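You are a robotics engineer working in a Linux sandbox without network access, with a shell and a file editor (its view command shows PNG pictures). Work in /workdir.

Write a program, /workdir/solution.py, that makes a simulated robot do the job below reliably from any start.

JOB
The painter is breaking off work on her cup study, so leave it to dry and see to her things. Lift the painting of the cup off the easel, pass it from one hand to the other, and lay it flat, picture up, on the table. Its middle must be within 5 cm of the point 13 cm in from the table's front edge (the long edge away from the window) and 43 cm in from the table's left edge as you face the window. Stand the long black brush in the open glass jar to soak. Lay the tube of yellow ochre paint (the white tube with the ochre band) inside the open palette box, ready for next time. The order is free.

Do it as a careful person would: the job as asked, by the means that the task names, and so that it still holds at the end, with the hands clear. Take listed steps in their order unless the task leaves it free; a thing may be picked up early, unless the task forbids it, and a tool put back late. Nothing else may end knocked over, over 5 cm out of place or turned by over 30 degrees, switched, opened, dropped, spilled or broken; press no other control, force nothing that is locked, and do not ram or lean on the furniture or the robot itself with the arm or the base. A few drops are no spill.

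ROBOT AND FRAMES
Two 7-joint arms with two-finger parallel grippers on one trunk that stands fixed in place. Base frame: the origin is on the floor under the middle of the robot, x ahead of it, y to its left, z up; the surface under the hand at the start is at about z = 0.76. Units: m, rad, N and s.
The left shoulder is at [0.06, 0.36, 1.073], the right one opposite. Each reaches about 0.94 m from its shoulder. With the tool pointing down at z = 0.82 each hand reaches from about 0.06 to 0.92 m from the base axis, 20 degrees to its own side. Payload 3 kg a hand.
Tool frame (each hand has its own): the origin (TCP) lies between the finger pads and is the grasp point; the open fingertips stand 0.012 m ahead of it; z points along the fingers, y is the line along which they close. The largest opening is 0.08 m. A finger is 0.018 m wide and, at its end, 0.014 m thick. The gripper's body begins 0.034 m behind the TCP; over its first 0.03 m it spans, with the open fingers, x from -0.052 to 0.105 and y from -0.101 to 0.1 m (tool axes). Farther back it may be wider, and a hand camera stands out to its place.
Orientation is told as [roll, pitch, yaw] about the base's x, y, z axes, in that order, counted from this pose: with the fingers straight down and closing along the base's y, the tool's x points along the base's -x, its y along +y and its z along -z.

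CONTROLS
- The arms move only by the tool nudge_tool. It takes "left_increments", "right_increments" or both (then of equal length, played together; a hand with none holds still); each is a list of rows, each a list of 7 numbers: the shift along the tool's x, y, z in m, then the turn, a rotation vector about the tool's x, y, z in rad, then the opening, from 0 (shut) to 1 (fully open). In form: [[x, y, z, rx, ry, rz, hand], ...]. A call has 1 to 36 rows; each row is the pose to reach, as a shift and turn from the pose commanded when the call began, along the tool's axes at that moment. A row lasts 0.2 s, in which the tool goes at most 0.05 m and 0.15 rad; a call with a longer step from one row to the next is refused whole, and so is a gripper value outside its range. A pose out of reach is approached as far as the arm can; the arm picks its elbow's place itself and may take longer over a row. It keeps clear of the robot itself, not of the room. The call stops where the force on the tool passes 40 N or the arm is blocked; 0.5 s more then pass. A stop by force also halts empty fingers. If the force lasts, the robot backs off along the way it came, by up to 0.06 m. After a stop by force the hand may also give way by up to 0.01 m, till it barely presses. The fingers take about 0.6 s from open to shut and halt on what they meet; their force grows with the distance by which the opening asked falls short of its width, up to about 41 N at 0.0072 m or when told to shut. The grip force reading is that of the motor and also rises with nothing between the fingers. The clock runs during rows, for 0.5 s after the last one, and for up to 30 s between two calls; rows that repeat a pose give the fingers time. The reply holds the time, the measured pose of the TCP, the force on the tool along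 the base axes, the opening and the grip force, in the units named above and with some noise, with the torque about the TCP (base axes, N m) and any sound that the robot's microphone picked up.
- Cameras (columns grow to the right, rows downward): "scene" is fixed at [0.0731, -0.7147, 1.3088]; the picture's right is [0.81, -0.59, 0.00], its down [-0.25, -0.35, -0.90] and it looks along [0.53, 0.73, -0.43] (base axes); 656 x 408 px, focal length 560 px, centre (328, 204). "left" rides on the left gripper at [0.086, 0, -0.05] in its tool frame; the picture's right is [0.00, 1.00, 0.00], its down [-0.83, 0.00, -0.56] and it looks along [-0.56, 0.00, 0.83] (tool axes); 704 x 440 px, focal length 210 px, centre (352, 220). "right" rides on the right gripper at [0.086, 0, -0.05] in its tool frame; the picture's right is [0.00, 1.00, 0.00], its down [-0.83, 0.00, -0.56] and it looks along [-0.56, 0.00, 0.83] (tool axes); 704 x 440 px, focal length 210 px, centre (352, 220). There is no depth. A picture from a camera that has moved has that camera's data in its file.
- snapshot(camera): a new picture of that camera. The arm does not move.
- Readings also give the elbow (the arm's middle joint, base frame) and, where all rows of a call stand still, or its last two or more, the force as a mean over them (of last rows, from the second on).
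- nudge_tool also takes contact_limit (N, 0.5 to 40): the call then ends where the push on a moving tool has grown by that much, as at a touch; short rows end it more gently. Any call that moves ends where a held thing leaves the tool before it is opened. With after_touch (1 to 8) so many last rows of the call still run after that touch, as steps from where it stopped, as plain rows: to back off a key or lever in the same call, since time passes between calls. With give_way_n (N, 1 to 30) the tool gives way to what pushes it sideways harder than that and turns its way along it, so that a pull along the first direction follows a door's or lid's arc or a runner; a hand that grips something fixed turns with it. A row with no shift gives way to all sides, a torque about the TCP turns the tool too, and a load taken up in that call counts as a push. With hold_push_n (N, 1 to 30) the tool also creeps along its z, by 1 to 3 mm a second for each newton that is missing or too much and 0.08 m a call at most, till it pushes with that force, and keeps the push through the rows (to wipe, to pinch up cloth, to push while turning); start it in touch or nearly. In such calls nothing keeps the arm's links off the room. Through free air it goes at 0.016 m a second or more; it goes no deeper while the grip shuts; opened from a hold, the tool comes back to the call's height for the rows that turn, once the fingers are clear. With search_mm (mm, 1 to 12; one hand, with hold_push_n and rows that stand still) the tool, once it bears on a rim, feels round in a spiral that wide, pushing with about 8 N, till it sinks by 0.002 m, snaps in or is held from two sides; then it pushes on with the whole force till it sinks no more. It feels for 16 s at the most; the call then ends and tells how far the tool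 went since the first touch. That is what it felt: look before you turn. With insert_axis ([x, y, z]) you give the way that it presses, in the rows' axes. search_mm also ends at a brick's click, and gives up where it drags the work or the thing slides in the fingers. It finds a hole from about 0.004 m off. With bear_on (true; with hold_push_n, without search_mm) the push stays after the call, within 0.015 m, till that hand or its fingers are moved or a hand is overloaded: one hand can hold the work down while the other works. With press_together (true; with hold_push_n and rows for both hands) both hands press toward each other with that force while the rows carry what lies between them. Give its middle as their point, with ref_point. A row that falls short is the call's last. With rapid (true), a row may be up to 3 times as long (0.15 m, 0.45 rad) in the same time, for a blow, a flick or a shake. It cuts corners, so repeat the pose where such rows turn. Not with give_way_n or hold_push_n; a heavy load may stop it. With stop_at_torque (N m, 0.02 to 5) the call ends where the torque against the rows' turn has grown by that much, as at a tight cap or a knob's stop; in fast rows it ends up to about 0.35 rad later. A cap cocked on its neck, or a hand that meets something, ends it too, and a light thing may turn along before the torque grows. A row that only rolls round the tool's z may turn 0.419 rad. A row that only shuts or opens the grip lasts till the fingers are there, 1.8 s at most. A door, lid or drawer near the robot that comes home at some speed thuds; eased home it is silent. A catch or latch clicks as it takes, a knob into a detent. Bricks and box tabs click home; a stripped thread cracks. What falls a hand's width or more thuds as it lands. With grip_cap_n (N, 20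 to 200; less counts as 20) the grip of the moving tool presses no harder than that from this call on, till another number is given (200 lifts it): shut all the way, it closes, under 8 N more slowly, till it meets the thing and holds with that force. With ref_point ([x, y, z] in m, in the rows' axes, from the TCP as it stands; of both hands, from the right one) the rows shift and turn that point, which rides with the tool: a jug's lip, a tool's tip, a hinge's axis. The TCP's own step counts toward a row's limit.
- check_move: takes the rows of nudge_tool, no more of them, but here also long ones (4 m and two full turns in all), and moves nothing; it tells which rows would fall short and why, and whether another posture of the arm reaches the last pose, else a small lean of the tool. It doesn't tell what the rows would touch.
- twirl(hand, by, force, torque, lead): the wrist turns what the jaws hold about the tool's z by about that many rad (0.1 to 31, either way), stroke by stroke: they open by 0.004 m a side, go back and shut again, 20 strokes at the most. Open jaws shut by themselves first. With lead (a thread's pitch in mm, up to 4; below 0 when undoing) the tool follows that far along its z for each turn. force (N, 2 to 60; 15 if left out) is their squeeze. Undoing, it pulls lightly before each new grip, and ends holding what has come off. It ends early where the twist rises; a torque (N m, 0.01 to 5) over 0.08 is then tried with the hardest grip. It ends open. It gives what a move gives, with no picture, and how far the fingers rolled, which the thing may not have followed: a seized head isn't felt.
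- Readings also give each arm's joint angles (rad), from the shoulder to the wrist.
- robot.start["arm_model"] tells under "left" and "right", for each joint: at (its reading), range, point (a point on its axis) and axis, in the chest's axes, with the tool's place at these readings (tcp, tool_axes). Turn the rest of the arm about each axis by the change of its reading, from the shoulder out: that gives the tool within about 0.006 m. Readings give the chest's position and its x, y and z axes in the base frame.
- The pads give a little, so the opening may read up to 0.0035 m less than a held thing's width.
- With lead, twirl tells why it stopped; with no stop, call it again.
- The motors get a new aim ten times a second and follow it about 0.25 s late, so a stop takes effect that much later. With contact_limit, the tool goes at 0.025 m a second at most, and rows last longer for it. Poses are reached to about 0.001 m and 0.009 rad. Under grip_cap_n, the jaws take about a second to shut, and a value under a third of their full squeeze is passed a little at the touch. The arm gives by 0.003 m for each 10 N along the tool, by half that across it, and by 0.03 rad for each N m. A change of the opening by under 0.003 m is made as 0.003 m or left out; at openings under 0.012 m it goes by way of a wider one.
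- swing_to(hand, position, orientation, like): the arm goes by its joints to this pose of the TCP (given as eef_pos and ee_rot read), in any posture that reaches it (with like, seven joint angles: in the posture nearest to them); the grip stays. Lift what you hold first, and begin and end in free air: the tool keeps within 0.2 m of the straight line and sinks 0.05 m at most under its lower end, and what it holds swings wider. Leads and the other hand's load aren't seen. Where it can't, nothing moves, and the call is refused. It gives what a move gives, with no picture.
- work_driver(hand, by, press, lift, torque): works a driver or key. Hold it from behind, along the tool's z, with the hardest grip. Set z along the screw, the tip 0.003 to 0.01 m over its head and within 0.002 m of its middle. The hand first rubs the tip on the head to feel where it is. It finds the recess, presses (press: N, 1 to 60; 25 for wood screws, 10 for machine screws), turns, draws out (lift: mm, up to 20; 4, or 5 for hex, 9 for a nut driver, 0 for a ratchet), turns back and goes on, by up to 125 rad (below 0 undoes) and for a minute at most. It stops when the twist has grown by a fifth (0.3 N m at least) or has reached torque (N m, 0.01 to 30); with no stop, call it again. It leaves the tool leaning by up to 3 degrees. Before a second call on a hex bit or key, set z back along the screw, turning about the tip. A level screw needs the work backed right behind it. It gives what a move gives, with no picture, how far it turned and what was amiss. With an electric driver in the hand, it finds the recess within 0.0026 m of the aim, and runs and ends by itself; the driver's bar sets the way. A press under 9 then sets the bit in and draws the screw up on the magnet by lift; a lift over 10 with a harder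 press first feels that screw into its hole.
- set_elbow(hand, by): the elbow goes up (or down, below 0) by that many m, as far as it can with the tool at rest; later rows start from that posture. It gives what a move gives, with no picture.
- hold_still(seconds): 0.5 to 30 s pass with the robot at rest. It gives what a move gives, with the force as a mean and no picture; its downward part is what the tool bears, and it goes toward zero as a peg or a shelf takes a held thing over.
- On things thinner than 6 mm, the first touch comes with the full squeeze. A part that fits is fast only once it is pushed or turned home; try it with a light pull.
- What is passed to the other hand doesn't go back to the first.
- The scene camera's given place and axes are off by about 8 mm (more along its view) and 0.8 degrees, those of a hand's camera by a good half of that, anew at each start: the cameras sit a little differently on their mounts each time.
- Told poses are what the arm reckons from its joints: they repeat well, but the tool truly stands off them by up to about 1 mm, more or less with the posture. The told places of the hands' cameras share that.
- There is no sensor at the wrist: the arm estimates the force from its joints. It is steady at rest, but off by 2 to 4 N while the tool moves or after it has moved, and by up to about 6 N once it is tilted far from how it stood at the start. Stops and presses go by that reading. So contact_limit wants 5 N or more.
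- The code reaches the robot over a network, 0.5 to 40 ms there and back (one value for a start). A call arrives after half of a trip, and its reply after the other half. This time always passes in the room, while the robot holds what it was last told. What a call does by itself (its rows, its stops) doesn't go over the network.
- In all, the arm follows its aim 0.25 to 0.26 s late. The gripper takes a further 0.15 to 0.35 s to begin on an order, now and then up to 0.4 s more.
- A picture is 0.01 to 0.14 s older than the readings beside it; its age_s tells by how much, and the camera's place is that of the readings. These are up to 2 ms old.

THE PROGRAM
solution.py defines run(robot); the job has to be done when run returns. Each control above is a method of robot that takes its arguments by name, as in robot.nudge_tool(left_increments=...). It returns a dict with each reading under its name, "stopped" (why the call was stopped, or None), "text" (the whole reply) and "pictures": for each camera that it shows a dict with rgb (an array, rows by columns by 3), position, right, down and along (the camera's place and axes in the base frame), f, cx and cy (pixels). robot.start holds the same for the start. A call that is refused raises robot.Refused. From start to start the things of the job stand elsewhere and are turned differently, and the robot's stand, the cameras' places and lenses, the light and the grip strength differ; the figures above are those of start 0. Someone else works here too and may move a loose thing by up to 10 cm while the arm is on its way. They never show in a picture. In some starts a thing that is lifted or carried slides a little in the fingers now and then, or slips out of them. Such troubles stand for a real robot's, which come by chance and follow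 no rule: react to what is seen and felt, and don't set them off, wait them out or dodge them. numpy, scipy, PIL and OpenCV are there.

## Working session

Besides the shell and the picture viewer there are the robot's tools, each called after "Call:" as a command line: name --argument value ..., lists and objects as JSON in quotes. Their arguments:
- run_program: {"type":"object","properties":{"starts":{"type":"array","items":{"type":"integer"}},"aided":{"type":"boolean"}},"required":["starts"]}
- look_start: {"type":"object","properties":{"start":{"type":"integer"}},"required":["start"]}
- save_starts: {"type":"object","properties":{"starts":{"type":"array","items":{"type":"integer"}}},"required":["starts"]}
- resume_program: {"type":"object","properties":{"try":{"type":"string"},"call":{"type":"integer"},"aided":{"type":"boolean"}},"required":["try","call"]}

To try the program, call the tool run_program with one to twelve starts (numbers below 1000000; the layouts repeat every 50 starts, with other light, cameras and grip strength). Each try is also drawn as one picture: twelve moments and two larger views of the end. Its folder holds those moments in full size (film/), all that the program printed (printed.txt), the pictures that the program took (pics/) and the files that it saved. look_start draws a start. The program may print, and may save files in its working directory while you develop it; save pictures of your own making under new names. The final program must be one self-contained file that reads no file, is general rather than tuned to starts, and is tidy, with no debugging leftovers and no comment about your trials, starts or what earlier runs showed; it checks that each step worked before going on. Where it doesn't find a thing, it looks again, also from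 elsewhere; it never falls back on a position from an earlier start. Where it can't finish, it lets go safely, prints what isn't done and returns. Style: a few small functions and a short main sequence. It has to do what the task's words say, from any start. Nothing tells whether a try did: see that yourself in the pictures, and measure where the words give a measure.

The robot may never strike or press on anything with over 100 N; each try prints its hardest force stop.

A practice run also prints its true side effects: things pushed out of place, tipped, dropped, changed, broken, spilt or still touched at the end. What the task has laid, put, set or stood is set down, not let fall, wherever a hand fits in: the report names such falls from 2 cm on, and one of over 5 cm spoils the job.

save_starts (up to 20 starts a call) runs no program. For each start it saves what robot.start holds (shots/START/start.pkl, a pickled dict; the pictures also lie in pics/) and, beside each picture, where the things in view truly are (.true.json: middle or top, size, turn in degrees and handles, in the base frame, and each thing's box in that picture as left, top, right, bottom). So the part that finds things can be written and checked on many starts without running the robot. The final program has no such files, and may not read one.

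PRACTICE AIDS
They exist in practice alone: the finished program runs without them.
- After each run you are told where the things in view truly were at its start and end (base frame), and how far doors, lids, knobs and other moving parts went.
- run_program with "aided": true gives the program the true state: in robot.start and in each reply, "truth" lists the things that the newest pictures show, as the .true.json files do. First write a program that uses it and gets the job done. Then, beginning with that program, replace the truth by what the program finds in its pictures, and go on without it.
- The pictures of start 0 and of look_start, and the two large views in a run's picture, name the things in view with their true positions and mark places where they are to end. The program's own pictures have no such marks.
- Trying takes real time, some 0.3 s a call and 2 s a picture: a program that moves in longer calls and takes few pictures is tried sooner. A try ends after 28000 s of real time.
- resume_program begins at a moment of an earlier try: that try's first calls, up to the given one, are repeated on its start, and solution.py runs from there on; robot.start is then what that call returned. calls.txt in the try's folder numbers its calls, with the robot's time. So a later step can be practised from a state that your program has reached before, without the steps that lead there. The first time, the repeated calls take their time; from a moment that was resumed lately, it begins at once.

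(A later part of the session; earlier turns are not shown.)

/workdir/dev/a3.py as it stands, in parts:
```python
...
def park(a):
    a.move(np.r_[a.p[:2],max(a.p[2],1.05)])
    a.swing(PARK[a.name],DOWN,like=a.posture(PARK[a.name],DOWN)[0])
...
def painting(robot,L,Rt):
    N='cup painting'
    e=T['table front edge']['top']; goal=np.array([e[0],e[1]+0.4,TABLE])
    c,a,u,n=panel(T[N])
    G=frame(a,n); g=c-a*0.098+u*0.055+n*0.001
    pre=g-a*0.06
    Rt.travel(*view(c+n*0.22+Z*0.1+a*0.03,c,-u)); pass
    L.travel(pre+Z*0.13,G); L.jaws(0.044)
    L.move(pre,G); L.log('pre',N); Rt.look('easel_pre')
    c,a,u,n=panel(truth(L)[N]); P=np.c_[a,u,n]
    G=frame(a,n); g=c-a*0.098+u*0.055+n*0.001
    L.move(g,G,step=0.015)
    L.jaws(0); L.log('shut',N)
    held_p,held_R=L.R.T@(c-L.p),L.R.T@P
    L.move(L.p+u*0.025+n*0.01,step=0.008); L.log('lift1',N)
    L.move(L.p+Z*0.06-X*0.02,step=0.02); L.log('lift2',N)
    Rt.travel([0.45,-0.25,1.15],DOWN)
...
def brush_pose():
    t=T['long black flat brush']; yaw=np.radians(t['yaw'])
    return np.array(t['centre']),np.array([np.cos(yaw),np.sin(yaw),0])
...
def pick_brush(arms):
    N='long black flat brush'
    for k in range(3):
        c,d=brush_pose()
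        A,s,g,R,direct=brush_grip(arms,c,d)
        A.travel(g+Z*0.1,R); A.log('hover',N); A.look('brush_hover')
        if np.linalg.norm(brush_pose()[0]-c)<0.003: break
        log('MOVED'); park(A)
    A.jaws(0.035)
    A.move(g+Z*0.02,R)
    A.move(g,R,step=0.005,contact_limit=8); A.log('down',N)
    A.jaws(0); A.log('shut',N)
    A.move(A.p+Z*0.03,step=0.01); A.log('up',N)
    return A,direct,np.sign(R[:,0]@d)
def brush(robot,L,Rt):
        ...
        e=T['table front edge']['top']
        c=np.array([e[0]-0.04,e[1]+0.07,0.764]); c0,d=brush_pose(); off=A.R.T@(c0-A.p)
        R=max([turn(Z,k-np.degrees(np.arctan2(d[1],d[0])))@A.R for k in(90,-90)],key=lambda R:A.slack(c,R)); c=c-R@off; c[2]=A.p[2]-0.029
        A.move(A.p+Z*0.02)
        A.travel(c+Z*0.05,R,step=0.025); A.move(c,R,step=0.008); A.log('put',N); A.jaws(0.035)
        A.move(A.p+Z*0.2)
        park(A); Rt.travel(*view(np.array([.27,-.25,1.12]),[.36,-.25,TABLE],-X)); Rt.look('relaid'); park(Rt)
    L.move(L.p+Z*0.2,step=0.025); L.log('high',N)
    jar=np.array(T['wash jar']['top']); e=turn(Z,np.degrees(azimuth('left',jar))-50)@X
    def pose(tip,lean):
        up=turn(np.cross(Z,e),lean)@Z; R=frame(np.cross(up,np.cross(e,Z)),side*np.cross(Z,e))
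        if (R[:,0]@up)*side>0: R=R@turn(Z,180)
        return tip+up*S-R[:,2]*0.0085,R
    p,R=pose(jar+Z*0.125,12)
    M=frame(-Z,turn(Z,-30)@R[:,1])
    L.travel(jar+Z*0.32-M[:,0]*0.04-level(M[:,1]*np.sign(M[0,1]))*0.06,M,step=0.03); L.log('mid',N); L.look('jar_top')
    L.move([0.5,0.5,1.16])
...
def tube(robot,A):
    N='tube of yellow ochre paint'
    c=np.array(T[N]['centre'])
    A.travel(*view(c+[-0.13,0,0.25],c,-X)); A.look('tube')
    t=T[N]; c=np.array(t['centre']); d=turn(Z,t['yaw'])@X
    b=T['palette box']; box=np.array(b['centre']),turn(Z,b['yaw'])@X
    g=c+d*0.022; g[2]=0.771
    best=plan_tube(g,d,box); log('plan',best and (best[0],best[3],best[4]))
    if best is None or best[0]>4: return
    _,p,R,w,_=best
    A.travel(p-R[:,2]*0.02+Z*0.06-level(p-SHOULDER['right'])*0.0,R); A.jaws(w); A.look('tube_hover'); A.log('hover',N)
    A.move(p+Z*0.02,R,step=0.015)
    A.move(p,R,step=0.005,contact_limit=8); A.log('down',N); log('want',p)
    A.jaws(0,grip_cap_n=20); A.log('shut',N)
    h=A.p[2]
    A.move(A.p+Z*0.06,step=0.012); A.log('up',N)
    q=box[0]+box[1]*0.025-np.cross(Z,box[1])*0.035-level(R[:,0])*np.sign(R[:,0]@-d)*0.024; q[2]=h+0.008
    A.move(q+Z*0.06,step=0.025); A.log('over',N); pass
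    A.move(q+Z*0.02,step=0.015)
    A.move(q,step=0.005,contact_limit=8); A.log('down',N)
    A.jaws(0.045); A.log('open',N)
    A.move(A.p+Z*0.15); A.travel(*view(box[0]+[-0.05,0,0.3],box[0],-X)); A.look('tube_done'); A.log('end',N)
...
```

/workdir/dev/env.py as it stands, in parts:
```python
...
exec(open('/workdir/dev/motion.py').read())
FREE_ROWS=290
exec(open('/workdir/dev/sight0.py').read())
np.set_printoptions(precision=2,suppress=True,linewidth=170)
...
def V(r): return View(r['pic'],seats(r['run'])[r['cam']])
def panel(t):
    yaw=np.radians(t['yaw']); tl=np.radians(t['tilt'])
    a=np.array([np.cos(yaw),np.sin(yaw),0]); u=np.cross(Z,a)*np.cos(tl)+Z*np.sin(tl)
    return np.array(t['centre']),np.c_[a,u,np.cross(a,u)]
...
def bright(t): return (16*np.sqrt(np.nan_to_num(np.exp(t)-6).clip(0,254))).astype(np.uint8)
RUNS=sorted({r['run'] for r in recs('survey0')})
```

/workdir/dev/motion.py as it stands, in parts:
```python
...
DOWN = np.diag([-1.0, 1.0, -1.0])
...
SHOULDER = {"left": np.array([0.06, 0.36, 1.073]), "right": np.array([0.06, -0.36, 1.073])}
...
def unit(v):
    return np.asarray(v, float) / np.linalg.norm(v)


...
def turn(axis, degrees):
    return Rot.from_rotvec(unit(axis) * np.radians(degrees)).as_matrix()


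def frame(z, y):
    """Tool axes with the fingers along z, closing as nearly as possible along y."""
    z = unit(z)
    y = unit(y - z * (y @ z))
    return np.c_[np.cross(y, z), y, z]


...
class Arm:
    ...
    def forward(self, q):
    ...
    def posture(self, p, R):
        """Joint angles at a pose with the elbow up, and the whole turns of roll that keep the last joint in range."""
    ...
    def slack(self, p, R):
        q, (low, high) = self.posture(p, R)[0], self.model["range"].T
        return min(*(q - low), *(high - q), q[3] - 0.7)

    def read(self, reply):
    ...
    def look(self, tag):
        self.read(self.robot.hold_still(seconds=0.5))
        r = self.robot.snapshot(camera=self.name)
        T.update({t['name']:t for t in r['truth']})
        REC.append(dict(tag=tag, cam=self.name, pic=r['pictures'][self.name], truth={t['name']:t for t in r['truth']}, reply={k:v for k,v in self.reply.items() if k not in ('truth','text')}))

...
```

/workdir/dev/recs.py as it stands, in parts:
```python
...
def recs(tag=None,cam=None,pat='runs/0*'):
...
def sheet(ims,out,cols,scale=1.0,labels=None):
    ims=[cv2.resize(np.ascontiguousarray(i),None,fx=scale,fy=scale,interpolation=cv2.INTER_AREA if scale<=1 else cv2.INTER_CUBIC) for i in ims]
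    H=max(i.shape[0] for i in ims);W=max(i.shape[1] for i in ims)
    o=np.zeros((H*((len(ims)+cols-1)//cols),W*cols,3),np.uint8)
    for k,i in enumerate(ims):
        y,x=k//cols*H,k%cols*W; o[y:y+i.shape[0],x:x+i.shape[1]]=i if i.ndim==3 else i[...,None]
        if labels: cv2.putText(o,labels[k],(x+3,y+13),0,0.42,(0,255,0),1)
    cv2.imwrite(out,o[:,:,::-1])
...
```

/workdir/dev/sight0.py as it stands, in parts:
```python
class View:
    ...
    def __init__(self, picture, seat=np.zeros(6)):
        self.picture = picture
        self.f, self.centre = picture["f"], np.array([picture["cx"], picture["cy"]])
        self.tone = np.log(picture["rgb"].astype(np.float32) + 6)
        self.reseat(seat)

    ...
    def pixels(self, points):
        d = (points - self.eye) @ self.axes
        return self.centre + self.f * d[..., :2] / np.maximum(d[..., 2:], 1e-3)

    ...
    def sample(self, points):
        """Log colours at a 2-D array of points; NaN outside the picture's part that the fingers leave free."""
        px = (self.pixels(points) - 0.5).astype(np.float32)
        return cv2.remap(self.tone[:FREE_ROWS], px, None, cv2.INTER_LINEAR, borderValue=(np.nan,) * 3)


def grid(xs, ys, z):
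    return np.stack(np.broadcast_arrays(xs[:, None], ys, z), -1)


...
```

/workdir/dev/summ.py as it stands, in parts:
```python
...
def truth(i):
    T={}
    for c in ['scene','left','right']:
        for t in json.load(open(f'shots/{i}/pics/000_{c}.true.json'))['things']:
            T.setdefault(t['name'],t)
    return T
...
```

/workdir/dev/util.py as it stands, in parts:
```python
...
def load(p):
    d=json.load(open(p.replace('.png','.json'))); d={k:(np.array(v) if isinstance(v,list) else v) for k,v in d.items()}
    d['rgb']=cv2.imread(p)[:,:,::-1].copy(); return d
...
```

View /workdir/view/a.png

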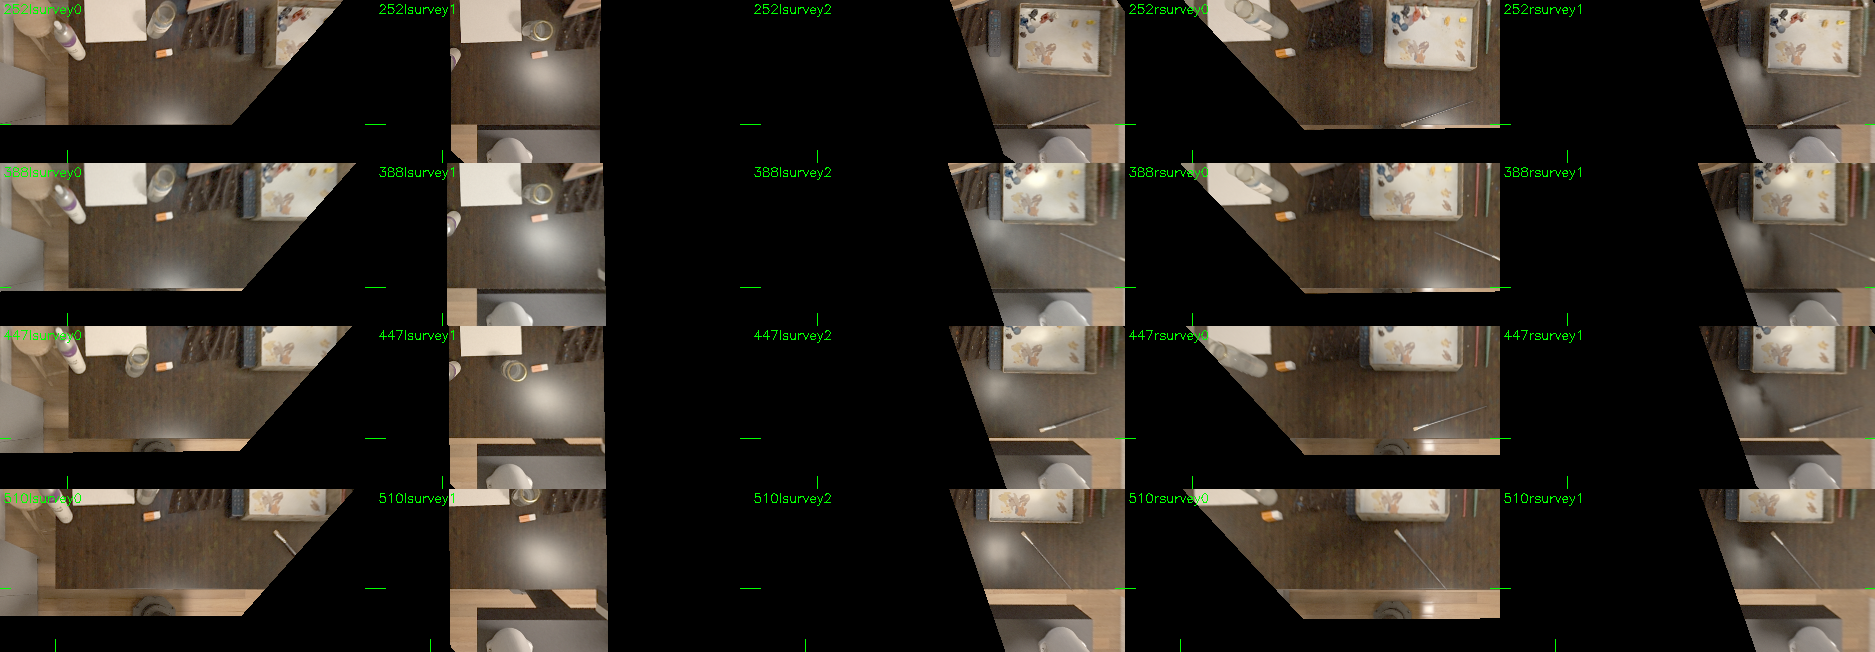

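```bash
cd /workdir && cat > /tmp/t.py <<'E'
exec(open('/workdir/dev/env.py').read())
def ticks(im,x0,y0,res):
    for k in range(-20,21):
        x=int((k*.01-x0)/res); cv2.line(im,(x,0),(x,10 if k%5 else 20),(0,255,0))
        y=int((y0-k*.01)/res); cv2.line(im,(0,y),(10 if k%5 else 20,y),(0,255,0))
    return im
def patch(r,c,P,hx,hy,res,z=0):
    G=c+grid(np.arange(hy,-hy,-res),np.arange(-hx,hx,res),z)[...,[1,0,2]]@P.T
    return ticks(bright(V(r).sample(G)),-hx,hy,res)
ims=[]
r=recs('easel_pre',None,'runs/016_start447')[0]; ims.append(patch(r,*panel(r['all']['cup painting']),.13,.1,.0005,.002))
a=[]
for run,tag in[('322','tube'),('322','tube_hover'),('447','tube'),('388','tube')]:
    r=recs(tag,None,'runs/016_start'+run)[0]; t=r['all']['tube of yellow ochre paint']; a.append(patch(r,np.array(t['centre']),turn(Z,t['yaw']),.07,.03,.0003,0.004))
ims.append(np.vstack(a[:2])); ims.append(np.vstack(a[2:]))
for run in('447','564'):
    r=recs('survey1','left','runs/016_start'+run)[0]; t=r['all']['wash jar']; ims.append(patch(r,np.r_[t['top'][:2],.853],np.eye(3),.06,.06,.0003))
r=recs('jar_top','left','runs/016_start447')[0]; t=r['all']['wash jar']; ims.append(patch(r,np.r_[t['top'][:2],.853],np.eye(3),.06,.06,.0003))
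sheet(ims,'/workdir/view/a.png',3,1)
ims=[];lab=[]
for r in recs('survey0,relaid',"right",'runs/016*')+recs('brush_hover',None,'runs/016*'):
    t=r['all']['long black flat brush']; ims.append(patch(r,np.array(t['centre']),turn(Z,t['yaw']),.18,.025,.0006,0)); lab.append(r['run'][9:]+r['tag'])
sheet(ims,'/workdir/view/b.png',3,1,lab)
E
python /tmp/t.py
```

```text
(no output)
```

View /workdir/view/a.png

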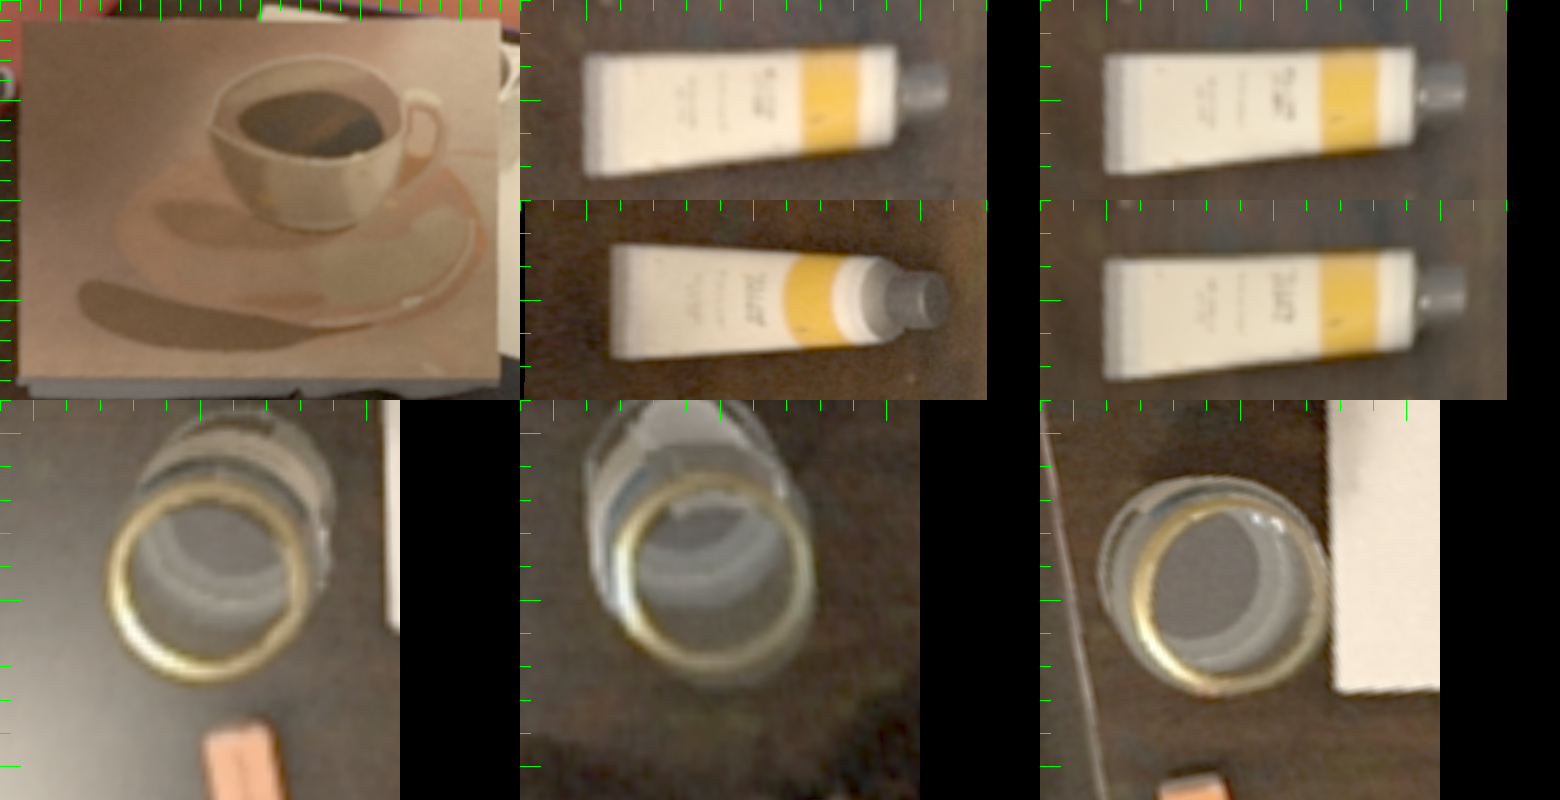

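View /workdir/view/b.png

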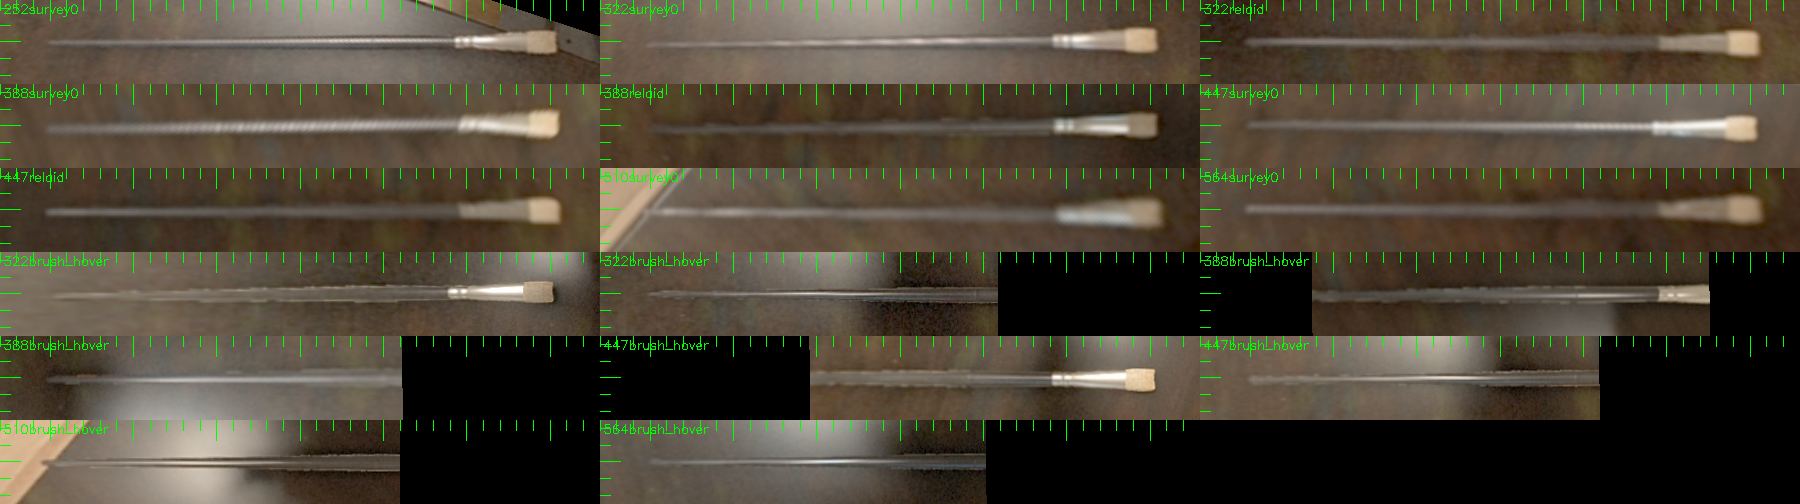

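```bash
cd /workdir && cat > dev/sight1.py <<'E'


def pairs(a, b, colour=(0, 0, 0), change=0, weight=1):
    """Rows of a look: points a have more of a colour than points b, or differ from them in any way."""
    a, b = (np.stack(np.broadcast_arrays(*p), -1).reshape(-1, 3) for p in (a, b))
    a, b = np.broadcast_arrays(a, b)
    return np.c_[a, b, np.tile([*colour, change, weight / len(a)], (len(a), 1))]


def frame_pairs(length, width, z, gap, **contrast):
    """Pairs across the four sides of a rectangle, inside first."""
    s = np.linspace(-0.9, 0.9, 7)
    return np.vstack([pairs((s * length / 2, k * (width / 2 - gap), z), (s * length / 2, k * (width / 2 + gap), z), **contrast) for k in (1, -1)]
                     + [pairs((k * (length / 2 - gap), s * width / 2, z), (k * (length / 2 + gap), s * width / 2, z), **contrast) for k in (1, -1)])


def match(views, look, centres, axes):
    """How well each pose of a look agrees with the views, from -1 to 1."""
    points, total = np.r_[look[:, :3], look[:, 3:6]].astype(np.float32), np.zeros(len(centres))
    colour, change, weight = look[:, 6:9].astype(np.float32), look[:, 9].astype(np.float32), look[:, 10]
    for k, view in itertools.product(range(0, len(centres), 2000), views):
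        placed = points @ axes[k:k + 2000].transpose(0, 2, 1).astype(np.float32) + centres[k:k + 2000, None].astype(np.float32)
        d = np.subtract(*np.split(view.sample(placed), 2, axis=1))
        agree = np.tanh(np.einsum("npc,pc->np", d, colour) + change * np.sqrt(np.einsum("npc,npc->np", d, d)))
        total[k:k + 2000] += np.nan_to_num(agree) @ weight
    return total / len(views) / weight.clip(0).sum()


def find(views, look, centre, axes, span, tries=3000):
    """The best pose of a look within a span (shift in m, turn in degrees, in its own axes) of a guess."""
    span, random = np.r_[span[:3], np.radians(span[3:])], np.random.default_rng(0)

    def pose(x):
        return centre + x[:, :3] @ axes.T, axes @ Rot.from_euler("xyz", x[:, 3:]).as_matrix()

    x = (np.arange(tries)[:, None] * np.sqrt([2, 3, 5, 7, 11, 13]) % 1 * 2 - 1) * span
    score, step = match(views, look, *pose(x)), np.minimum(span, [0.008] * 3 + [0.1] * 3)
    for keep in (300, 200, 120, 80, 50, 30, 20, 12, 8, 5, 3, 2, 1, 1, 1, 1):
        x = x[np.argsort(-score)[:keep]]
        noise = random.normal(size=(keep, 3000 // max(keep, 5), 6)) * step
        noise *= np.linspace(0, 1, noise.shape[1])[:, None] ** 2
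        brood = x[:, None] + noise
        scores = match(views, look, *pose(brood.reshape(-1, 6))).reshape(keep, -1)
        x, score, step = brood[np.arange(keep), scores.argmax(1)], scores.max(1), step * 0.9
    centres, all_axes = pose(x)
    return centres[0], all_axes[0], score[0]


BRIGHT, WARM, YELLOW = np.ones(3) / 3, np.array([1, 0, -1]), np.array([0.5, 0.5, -1])


def table_look():
    """Origin at the front left corner."""
    y, x = np.linspace(-1.2, -0.05, 40), np.linspace(0.02, 0.25, 12)
    return np.vstack([pairs((gap, y, 0), (-gap, y, 0), change=1.5) for gap in (0.004, 0.012)]
                     + [pairs((gap, y, 0), (gap + 0.015, y, 0), change=1.5, weight=-0.5) for gap in (0.004, 0.02, 0.036)]
                     + [pairs((x, gap, 0), (x, -gap, 0), 2 * BRIGHT) for gap in (0.004, 0.012)]
                     + [pairs((x, -gap, 0), (x, -gap - 0.03, 0), change=1.5, weight=-0.5) for gap in (0.004, 0.034)])


def painting_look():
    """Origin in the middle, x to the picture's right, z out of it: the outline, the dark coffee, the saucer's shadow."""
    t = np.linspace(0, 2 * np.pi, 10, endpoint=False)
    x, y = np.array([[-0.075, -0.05, -0.025], [-0.054, -0.061, -0.066]])
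    return np.vstack([frame_pairs(0.24, 0.18, 0.002, gap, change=2) for gap in (0.002, 0.007)]
                     + [pairs((0.025 + 0.046 * np.cos(t), 0.038 + 0.026 * np.sin(t), 0),
                              (0.025 + 0.022 * np.cos(t), 0.038 + 0.008 * np.sin(t), 0), 2 * BRIGHT, weight=4)]
                     + [pairs((x, y + k * 0.018, 0), (x, y, 0), 3 * BRIGHT) for k in (1, -1)])


def brush_look():
    """Origin at the bristles' tip, x along the handle: tan bristles, a bright ferrule, a thin line behind."""
    head, handle, rows = np.linspace(0.004, 0.054, 6), np.linspace(0.07, 0.29, 14), []
    for side in (0.009, -0.009):
        rows += [pairs((head, 0, 0), (head, side, 0), 2 * BRIGHT, weight=2),
                 pairs((handle, 0, 0), (handle, side * 0.8, 0), -2 * WARM, change=2, weight=2)]
    return np.vstack(rows + [pairs((handle, 0.007, 0), (handle, -0.007, 0), change=2, weight=-2),
                             pairs((0.003, 0, 0), ([-0.003, -0.01], 0, 0), 1.5 * BRIGHT),
                             pairs((0.052, 0, 0), ([0.063, 0.07], 0, 0), 1.5 * BRIGHT, weight=0.5),
                             pairs((0.008, 0, 0), ([0.03, 0.045], 0, 0), 4 * WARM, weight=0.5)])


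def jar_look():
    """Origin in the middle of the mouth: a bright, golden ring."""
    t = np.linspace(0, 2 * np.pi, 24, endpoint=False)
    ring = [(r * np.cos(t), r * np.sin(t), 0) for r in (0.028, 0.021, 0.035)]
    return np.vstack([pairs(ring[0], beside, colour) for beside in ring[1:] for colour in (2 * BRIGHT, 4 * YELLOW)])


def tube_look():
    """Origin in the middle, x toward the cap: a white body with an ochre band near the dark cap."""
    x, y = np.linspace(-0.042, 0.008, 4), np.array([-0.006, 0, 0.006])
    half, z = 0.0125 + (0.04 - x) * 0.055, 0.001 + x * 0.12
    return np.vstack([pairs((x, k * (half - gap), z), (x, k * (half + gap), z), 0.8 * BRIGHT) for k in (1, -1) for gap in (0.003, 0.008)]
                     + [pairs((0.022, y, 0.014), (white, y, 0.013), 1.5 * YELLOW, weight=2) for white in (0.007, 0.036, -0.02)]
                     + [pairs((0.022, y, 0.014), (0.022, k * 0.024, 0.005), BRIGHT + YELLOW) for k in (1, -1)]
                     + [pairs((-0.046, y, -0.005), (-0.054, y, -0.005), 0.8 * BRIGHT), pairs((0.036, y, 0.01), (0.048, y, 0.01), 0.8 * BRIGHT)])


def box_look():
    """Origin in the middle of the white floor."""
    return np.vstack([frame_pairs(0.325, 0.24, 0, gap, colour=BRIGHT - WARM) for gap in (0.004, 0.012, 0.03)])
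E
cat >> dev/env.py <<'E'
exec(open('/workdir/dev/sight1.py').read())
def yaw(R): return np.degrees(np.arctan2(R[1,0],R[0,0]))
def ang(a): return (a+180)%360-180
def views(run,*which):
    rs=recs(None,None,'runs/'+run); return [V(r) for r in rs if r['cam'][0]+'_'+r['tag'] in which], [r for r in rs if r['cam'][0]+'_'+r['tag'] in which][-1]['all']
I=np.eye(3)
E
sed -i 's/^FREE_ROWS=290/FREE_ROWS=275/' dev/env.py
python - <<'E'
import re
s=open('/workdir/dev/sight0.py').read()
s=s.replace("""        d = (points - self.eye) @ self.axes
        return self.centre + self.f * d[..., :2] / np.maximum(d[..., 2:], 1e-3)""","""        d = (points - self.eye.astype(points.dtype)) @ self.axes.astype(points.dtype)
        return d[..., :2] * (self.f / np.maximum(d[..., 2:], 1e-3)) + self.centre""")
s=s.replace('np.array([picture["cx"], picture["cy"]])','np.float32([picture["cx"], picture["cy"]])')
open('/workdir/dev/sight0.py','w').write(s)
E
cat > /tmp/t.py <<'E'
exec(open('/workdir/dev/env.py').read())
for run in RUNS[3:]:
    t0=time.time()
    vs,T=views(run,'l_survey0','l_survey1','r_survey0','r_survey1'); e=T['table front edge']['top']
    c,R,s=find(vs,table_look(),np.array([.3,.7,.76]),I,[.2,.25,0,0,0,10],20000); print(run,'table',(c-[e[0]-.13,e[1]+.83,.76])*1000,'%.1f %.2f  %.1fs'%(yaw(R),s,time.time()-t0)); t0=time.time()
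    vs,T=views(run,'l_survey3','r_survey3','l_survey2','r_survey2'); tc,tP=panel(T['cup painting'])
    c,R,s=find(vs,painting_look(),np.array([.75,.15,.86]),turn(Z,-90)@turn(X,55),[.25,.15,.2,15,25,25],100000); print('   paint',(c-tc)@tP*1000,Rot.from_matrix(tP.T@R).as_rotvec(True),'%.2f  %.1fs'%(s,time.time()-t0)); t0=time.time()
    vs,T=views(run,'r_easel_pre')
    c,R,s=find(vs,painting_look(),c,R,[.02,.02,.02,8,8,8]); print('   paint',(c-tc)@tP*1000,Rot.from_matrix(tP.T@R).as_rotvec(True),'%.2f  %.1fs'%(s,time.time()-t0)); t0=time.time()
    vs,T=views(run,'r_survey0'); t=T['long black flat brush']; tP=turn(Z,t['yaw']+180); tc=t['centre']-tP[:,0]*.1525
    c,R,s=find(vs,brush_look(),np.array([.4,-.25,.765]),I,[.3,.45,0,0,0,180],300000); print('   brush',(c-tc)@tP*1000,'%.1f %.2f  %.1fs'%(ang(yaw(R)-yaw(tP)),s,time.time()-t0)); t0=time.time()
    vs,T=views(run,'l_survey1'); tc=np.r_[T['wash jar']['top'][:2],.85]
    c,R,s=find(vs,jar_look(),np.array([.6,.4,.85]),I,[.3,.3,0,0,0,0],50000); print('   jar',(c-tc)*1000,'%.2f  %.1fs'%(s,time.time()-t0)); t0=time.time()
    vs,T=views(run,'r_survey3','r_survey2','r_survey4'); t=T['tube of yellow ochre paint']; tP=turn(Z,t['yaw']); tc=t['centre']
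    c,R,s=find(vs,tube_look(),np.array([.75,-.25,.767]),I,[.3,.3,0,0,0,180],100000); print('   tube',(c-tc)@tP*1000,'%.1f %.2f  %.1fs'%(ang(yaw(R)-yaw(tP)),s,time.time()-t0)); t0=time.time()
    vs,T=views(run,'r_survey0','r_survey1','r_survey2'); t=T['palette box']; tP=turn(Z,t['yaw']); tc=t['centre']
    c,R,s=find(vs,box_look(),np.array([.6,-.25,.77]),I,[.3,.3,0,0,0,90],20000); print('   box',(c-tc)@tP*1000,'%.1f %.2f  %.1fs'%(ang(yaw(R)-yaw(tP)),s,time.time()-t0)); t0=time.time()
E
python /tmp/t.py
```

```text
016_start252 table [ 6.01 -3.62  0.  ] -0.0 0.20  5.3s
   paint [ 136.26 -147.44   51.61] [ 30.87  -9.32 -28.13] 0.53  3.7s
   paint [ 104.08 -131.69   28.68] [ 32.29   8.3  -35.33] 0.43  0.3s
   brush [-1.54  1.76  1.  ] 0.6 0.85  2.3s
   jar [0.12 7.86 0.  ] 0.48  0.9s
   tube [-0.29 -0.47  0.  ] 0.2 0.81  1.5s
   box [-1.12 -0.88 -7.  ] -0.3 0.68  1.3s
016_start322 table [ 3.39 -5.32  0.  ] 0.1 0.21  5.5s
   paint [ 130.89 -159.96   67.54] [ 22.83  -9.23 -30.42] 0.57  3.8s
   paint [ 139.36 -120.23   66.41] [ 50.8  -10.3  -35.83] 0.34  0.3s
   brush [ 0.32 -1.76  1.  ] 0.7 0.84  2.2s
   jar [2.49 8.05 0.  ] 0.50  0.9s
   tube [-2.21 -1.17  0.  ] -1.3 0.79  1.6s
   box [-0.76 -1.02 -7.  ] 0.4 0.67  1.3s
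016_start388 table [ 1.37 -2.69  0.  ] 0.2 0.26  5.6s
   paint [  80.8  -122.09    4.66] [ -3.73  -9.65 -40.9 ] 0.55  3.8s
   paint [ 72.81 -99.9   33.45] [ -5.01   1.91 -45.2 ] 0.56  0.3s
   brush [-3.04 -0.55  1.  ] 0.5 0.91  2.4s
   jar [0.54 7.97 0.  ] 0.49  0.9s
   tube [-1.43 -2.26  0.  ] -1.0 0.81  1.7s
   box [-3.53 -6.06 -7.  ] 0.5 0.63  1.3s
016_start447 table [ 0.97 -2.72  0.  ] 0.1 0.27  5.5s
   paint [  80.26 -117.12   12.56] [ -5.52  -2.47 -45.11] 0.54  3.7s
   paint [ 74.51 -99.33  36.57] [ -7.3    0.28 -44.63] 0.57  0.3s
   brush [0.8  2.46 1.  ] -0.3 0.88  2.4s
   jar [1.68 4.92 0.  ] 0.72  1.0s
   tube [-2.94 -2.62  0.  ] -1.8 0.71  1.7s
   box [-3.61 -6.77 -7.  ] 180.0 0.60  1.4s
016_start510 table [ 3.13 -0.51  0.  ] -0.1 0.30  5.4s
   paint [ 164.91 -203.38   73.8 ] [-8.86  4.73 12.88] 0.50  3.8s
   paint [ 132.65 -175.85   17.44] [-10.12  -4.87   5.12] 0.39  0.3s
   brush [-1.42  2.46  1.  ] -0.3 0.91  2.2s
   jar [0.06 4.46 0.  ] 0.45  0.8s
   tube [0.25 2.21 0.  ] -2.6 0.76  1.6s
   box [ 3.36  2.4  -7.  ] 0.2 0.59  1.3s
016_start564 table [ 3.91 -0.24  0.  ] -0.0 0.27  5.4s
   paint [  94.43 -139.48  -26.34] [  3.75 -45.11 -21.37] 0.51  3.6s
   paint [ 108.12 -131.18  -38.39] [ -2.46 -45.35 -37.08] 0.47  0.3s
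   brush [-1.85 -0.2   1.  ] 0.2 0.90  2.3s
   jar [-0.81  6.33  0.  ] 0.49  0.9s
   tube [-2.67 -4.33  0.  ] -4.1 0.78  1.5s
   box [-1.51 -7.01 -7.  ] 0.7 0.62  1.3s
```

```bash
cd /workdir && cat > /tmp/t.py <<'E'
exec(open('/workdir/dev/env.py').read())
for run in RUNS[3:]:
    vs,T=views(run,'l_survey0','l_survey1','l_survey3','r_survey3','l_survey2','r_survey2','l_survey4','r_survey4','r_easel_pre'); tc,tP=panel(T['cup painting'])
    print(run,np.array([match([v],painting_look(),tc[None],tP[None])[0] for v in vs]))
    c,R,s=find(vs[-1:],painting_look(),tc+[.005,-.01,.01],tP@turn([1,1,1],5),[.02,.02,.02,8,8,8]); print('   paint',(c-tc)@tP*1000,Rot.from_matrix(tP.T@R).as_rotvec(True),'%.2f'%s)
    vs,T=views(run,'l_survey1','l_survey0','l_jar_top','r_jar_before'); tc=np.r_[T['wash jar']['top'][:2],.85]
    c,R,s=find(vs,jar_look(),tc,I,[.02,.02,.03,0,0,0],5000); print('   jar',(c-tc)*1000,'%.2f'%s,np.array([match([v],jar_look(),c[None],R[None])[0] for v in vs]))
E
python /tmp/t.py
```

```text
016_start252 [0.23 0.14 0.52 0.45 0.14 0.57 0.16 0.18 0.92]
   paint [-0.74 -0.99 -1.6 ] [ 0.35 -0.91  0.03] 0.94
   jar [  0.64  -0.02 -13.53] 0.46 [0.43 0.49]
016_start322 [0.31 0.18 0.57 0.57 0.2  0.57 0.15 0.17 0.92]
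   paint [-0.73 -1.14 -1.47] [ 0.84 -0.22  0.21] 0.93
   jar [  1.22  -1.   -14.93] 0.42 [0.44 0.51 0.54 0.18]
016_start388 [0.31 0.17 0.57 0.56 0.16 0.57 0.16 0.2  0.91]
   paint [ 0.1  -1.46 -0.92] [ 1.04 -0.25 -0.23] 0.94
   jar [  0.56  -0.74 -14.46] 0.38 [0.41 0.49 0.43 0.2 ]
016_start447 [0.1  0.18 0.52 0.4  0.12 0.4  0.1  0.29 0.92]
   paint [-0.62 -0.23 -1.26] [ 0.34 -0.31 -0.16] 0.93
   jar [  0.59   0.49 -11.1 ] 0.43 [0.28 0.71 0.55 0.21]
016_start510 [0.   0.34 0.15 0.34 0.01 0.34 0.01 0.34 0.89]
   paint [0.5  1.31 2.31] [ 0.51  0.16 -0.39] 0.92
   jar [ 1.28 -0.74 -9.12] 0.34 [0.21 0.46 0.52 0.15]
016_start564 [0.08 0.32 0.16 0.4  0.05 0.41 0.06 0.2  0.91]
   paint [-1.84 -0.05 -1.36] [-0.23 -0.39  0.01] 0.92
   jar [  1.58  -0.22 -15.7 ] 0.35 [0.36 0.53 0.3  0.18]
```

```bash
cd /workdir && cat > /tmp/t.py <<'E'
exec(open('/workdir/dev/env.py').read())
ims=[];lab=[]
for r in recs('jar_before,jar_above,jar_in,jar_done',None,'runs/016*'):
    v=V(r); c=np.r_[r['all']['wash jar']['top'][:2],.837]; z=unit(c-v.eye); x=unit(np.cross(z,Z)); P=np.c_[x,np.cross(x,z),-z]
    G=c+grid(np.arange(.13,-.09,-.0008),np.arange(-.075,.075,.0008),0)[...,[1,0,2]]@P.T
    ims.append(bright(v.sample(G))); lab.append(r['run'][9:]+r['tag'])
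sheet(ims,'/workdir/view/a.png',10,1,lab)
E
python /tmp/t.py
```

```text
(no output)
```

View /workdir/view/a.png

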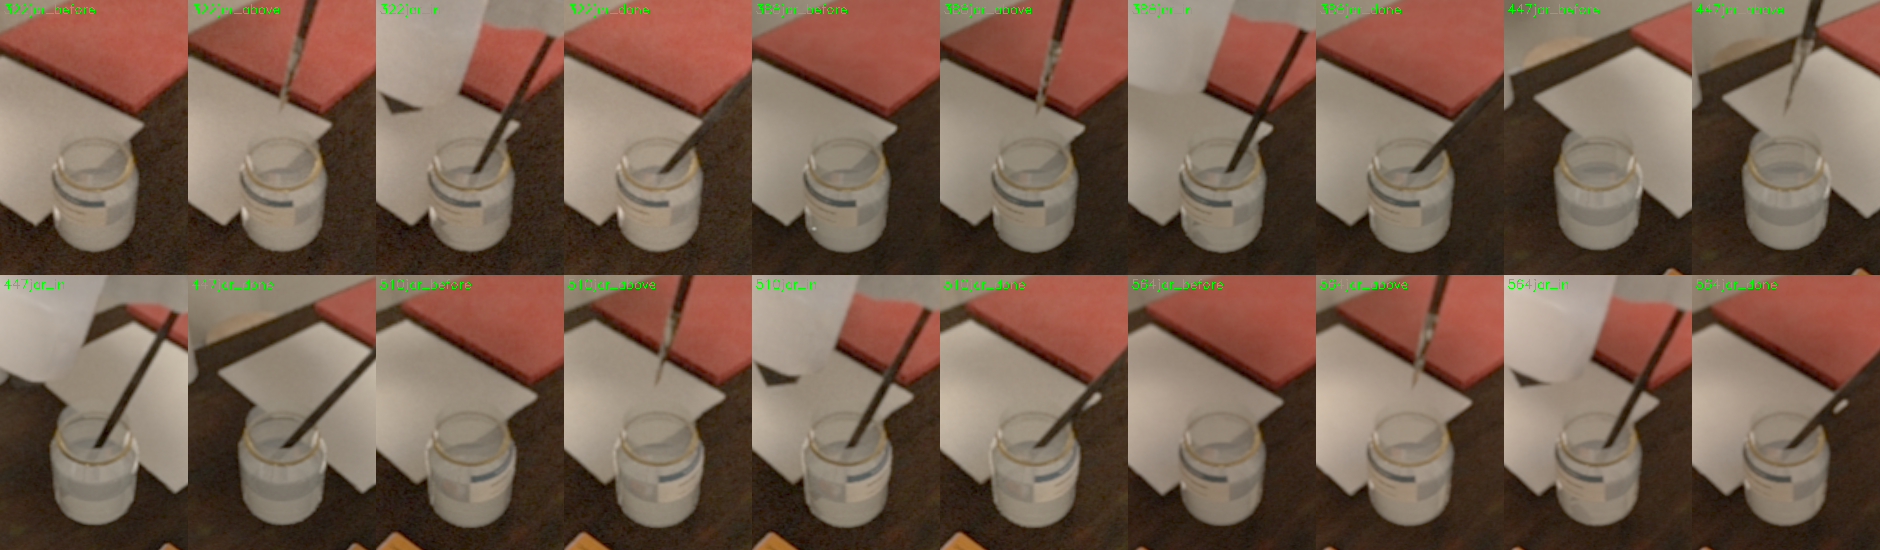

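```bash
cd /workdir && cat > /tmp/t.py <<'E'
exec(open('/workdir/dev/env.py').read())
def jl(r0,dr,b,y,z2=0):
    t = np.linspace(0, 2 * np.pi, 32, endpoint=False)
    ring = [(r * np.cos(t), r * np.sin(t), 0) for r in (r0, r0-dr, r0+dr)]
    return np.vstack([pairs(ring[0], beside, b * BRIGHT+ y * YELLOW) for beside in ring[1:]]+[pairs(ring[1],ring[2],y*YELLOW*0,change=2,weight=-z2-1e-9)])
R=[r for r in recs('survey1,jar_top','left','runs/016*')+recs('jar_before,jar_above,jar_in',None,'runs/016*')]
VV=[V(r) for r in R]
for par in[(.0285,.006,0,6),(.0285,.006,1,6),(.0285,.008,1,6),(.0285,.006,0,3),(.0285,.006,.5,3),(.0285,.006,1,6,.5),(.0285,.006,1,6,1)]:
    look=jl(*par); out={}
    for r,v in zip(R,VV):
        tc=np.r_[r['all']['wash jar']['top'][:2],.837]; w=.25 if r['tag']=='survey1' else .12
        G=grid(np.arange(-w,w,.002),np.arange(-w,w,.002),0).reshape(-1,3); s=match([v],look,tc+G,np.tile(I,(len(G),1,1)))
        near=np.linalg.norm(G,axis=1)<.013; k=np.argmax(s*near)
        out.setdefault(r['tag'],[]).append((s[k],s[~near].max(),np.linalg.norm(G[k])*1000))
    print(par,' | '.join('%s min %.2f false %.2f ratio %.2f err %.0f'%(k,np.min(np.array(a)[:,0]),np.max(np.array(a)[:,1]),np.min(np.array(a)[:,0]/np.array(a)[:,1]),np.max(np.array(a)[:,2])) for k,a in out.items()))
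E
python /tmp/t.py
```

```text
(0.0285, 0.006, 0, 6) survey1 min 0.45 false 0.39 ratio 1.35 err 7 | jar_top min 0.34 false 0.37 ratio 1.19 err 3 | jar_before min 0.54 false 0.44 ratio 1.37 err 2 | jar_above min 0.55 false 0.45 ratio 1.28 err 2 | jar_in min 0.50 false 0.47 ratio 1.14 err 2
(0.0285, 0.006, 1, 6) survey1 min 0.53 false 0.33 ratio 1.77 err 4 | jar_top min 0.58 false 0.34 ratio 2.19 err 2 | jar_before min 0.54 false 0.30 ratio 1.80 err 3 | jar_above min 0.53 false 0.35 ratio 1.60 err 3 | jar_in min 0.48 false 0.29 ratio 1.73 err 0
(0.0285, 0.008, 1, 6) survey1 min 0.66 false 0.39 ratio 1.71 err 3 | jar_top min 0.63 false 0.43 ratio 1.73 err 2 | jar_before min 0.57 false 0.35 ratio 1.75 err 3 | jar_above min 0.55 false 0.39 ratio 1.50 err 0 | jar_in min 0.51 false 0.36 ratio 1.59 err 2
(0.0285, 0.006, 0, 3) survey1 min 0.33 false 0.32 ratio 1.40 err 6 | jar_top min 0.26 false 0.30 ratio 1.17 err 3 | jar_before min 0.41 false 0.31 ratio 1.53 err 0 | jar_above min 0.43 false 0.30 ratio 1.48 err 0 | jar_in min 0.39 false 0.32 ratio 1.31 err 2
(0.0285, 0.006, 0.5, 3) survey1 min 0.37 false 0.24 ratio 1.92 err 6 | jar_top min 0.41 false 0.25 ratio 2.23 err 2 | jar_before min 0.41 false 0.19 ratio 2.12 err 2 | jar_above min 0.40 false 0.24 ratio 1.77 err 2 | jar_in min 0.37 false 0.20 ratio 1.86 err 0
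(0.0285, 0.006, 1, 6, 0.5) survey1 min 0.34 false 0.21 ratio 1.74 err 4 | jar_top min 0.35 false 0.18 ratio 2.80 err 2 | jar_before min 0.41 false 0.19 ratio 2.16 err 3 | jar_above min 0.39 false 0.20 ratio 2.08 err 3 | jar_in min 0.34 false 0.20 ratio 2.02 err 0
(0.0285, 0.006, 1, 6, 1) survey1 min 0.14 false 0.12 ratio 1.22 err 4 | jar_top min 0.13 false 0.11 ratio 2.17 err 2 | jar_before min 0.28 false 0.09 ratio 3.27 err 3 | jar_above min 0.26 false 0.10 ratio 2.63 err 3 | jar_in min 0.20 false 0.10 ratio 2.30 err 0
```

```bash
cd /workdir
cat > dev/fake.py <<'E'
exec(open('/workdir/dev/env.py').read())
from summ import truth
class Fake:
    def __init__(s,i): s.start=pickle.load(open('/workdir/shots/%d/start.pkl'%i,'rb'))
def arms(i,park):
    r=Fake(i); out=[]
    for n in('left','right'):
        A=Arm(r,n); A.q=A.posture(park[n],DOWN)[0]; A.p,A.R=park[n],DOWN; out.append(A)
    return out
E
cat dev/summ.py | head -20; cat > /tmp/t.py <<'E'
exec(open('/workdir/dev/fake.py').read())
PARK={'left':np.array([0.42,0.45,1.10]),'right':np.array([0.36,-0.6,1.10])}
L,Rt=arms(2,PARK); print(L.model['range'].T, Rt.model['range'].T)
t=truth(2)['long black flat brush']; c=np.array(t['centre']); d=turn(Z,t['yaw'])@X; print(t)
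for A,s,k,tilt in itertools.product((L,Rt),(.215,.15,.045,.26),(1,-1),(0,20,-20)):
    g=c+d*(0.1525-s); g[2]=0.7725; R=frame(-Z,k*np.cross(d,Z))@turn(Y,tilt)
    q=A.posture(g,R)[0]
    print(A.name,s,k,tilt,'%.2f'%A.slack(g,R),q,'err %.3f'%np.linalg.norm(A.forward(q)[0]-g),'crowd %.2f'%np.linalg.norm((g-R[:,2]*0.15-SHOULDER['right'])[:2]))
E
python /tmp/t.py 2>&1 | tail -54; cat runs/016_start252/log.txt | tail -4
```

```text
import json,pickle,glob,sys,numpy as np
def truth(i):
    T={}
    for c in ['scene','left','right']:
        for t in json.load(open(f'shots/{i}/pics/000_{c}.true.json'))['things']:
            T.setdefault(t['name'],t)
    return T
if __name__=='__main__':
  ids=sorted(int(p.split('/')[1]) for p in glob.glob('shots/*'))
  for n in ['cup painting','table front edge','long black flat brush','wash jar','tube of yellow ochre paint','palette box']:
    print(n)
    for i in ids:
        t=truth(i).get(n)
        print('  ',i,{k:v for k,v in t.items() if k not in('name','box')} if t else None)
  for i in ids:
    s=pickle.load(open(f'shots/{i}/start.pkl','rb'))
    print(i,s['left_eef_pos'],s['right_eef_pos'],s['left_ee_rot'],s['pictures']['scene']['position'],s['pictures']['scene']['along'],s['pictures']['scene']['f'],s['pictures']['left']['f'], s['chest position'])
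  print(set(n for i in ids for n in truth(i)))
[[-2.86 -1.73 -2.86  0.1  -2.86 -0.58 -3.65]
 [ 2.86  1.73  2.86  3.04  2.86  3.12  2.08]] [[-2.86 -1.73 -2.86  0.1  -2.86 -0.58 -3.65]
 [ 2.86  1.73  2.86  3.04  2.86  3.12  2.08]]
Traceback (most recent call last):
  File "/tmp/t.py", line 4, in <module>
    t=truth(2)['long black flat brush']; c=np.array(t['centre']); d=turn(Z,t['yaw'])@X; print(t)
      ~~~~~^^^
  File "/workdir/dev/summ.py", line 5, in truth
    for t in json.load(open(f'shots/{i}/pics/000_{c}.true.json'))['things']:
                       ~~~~^^^^^^^^^^^^^^^^^^^^^^^^^^^^^^^^^^^^^
FileNotFoundError: [Errno 2] No such file or directory: 'shots/2/pics/000_scene.true.json'
goal [0.33 0.2  0.76]
  check left hand would fall short: row 22, 23, 24, 25, 26, 27 (row 22: the arm is stretched; short by 0.04 m and 0.052 rad; no clear posture reaches the last
  check left hand would fall short: row 17, 18, 19, 20 (row 17: the arm is stretched; short by 0.042 m and 0.192 rad; no clear posture reaches the last pose f
REFUSED no grip
```

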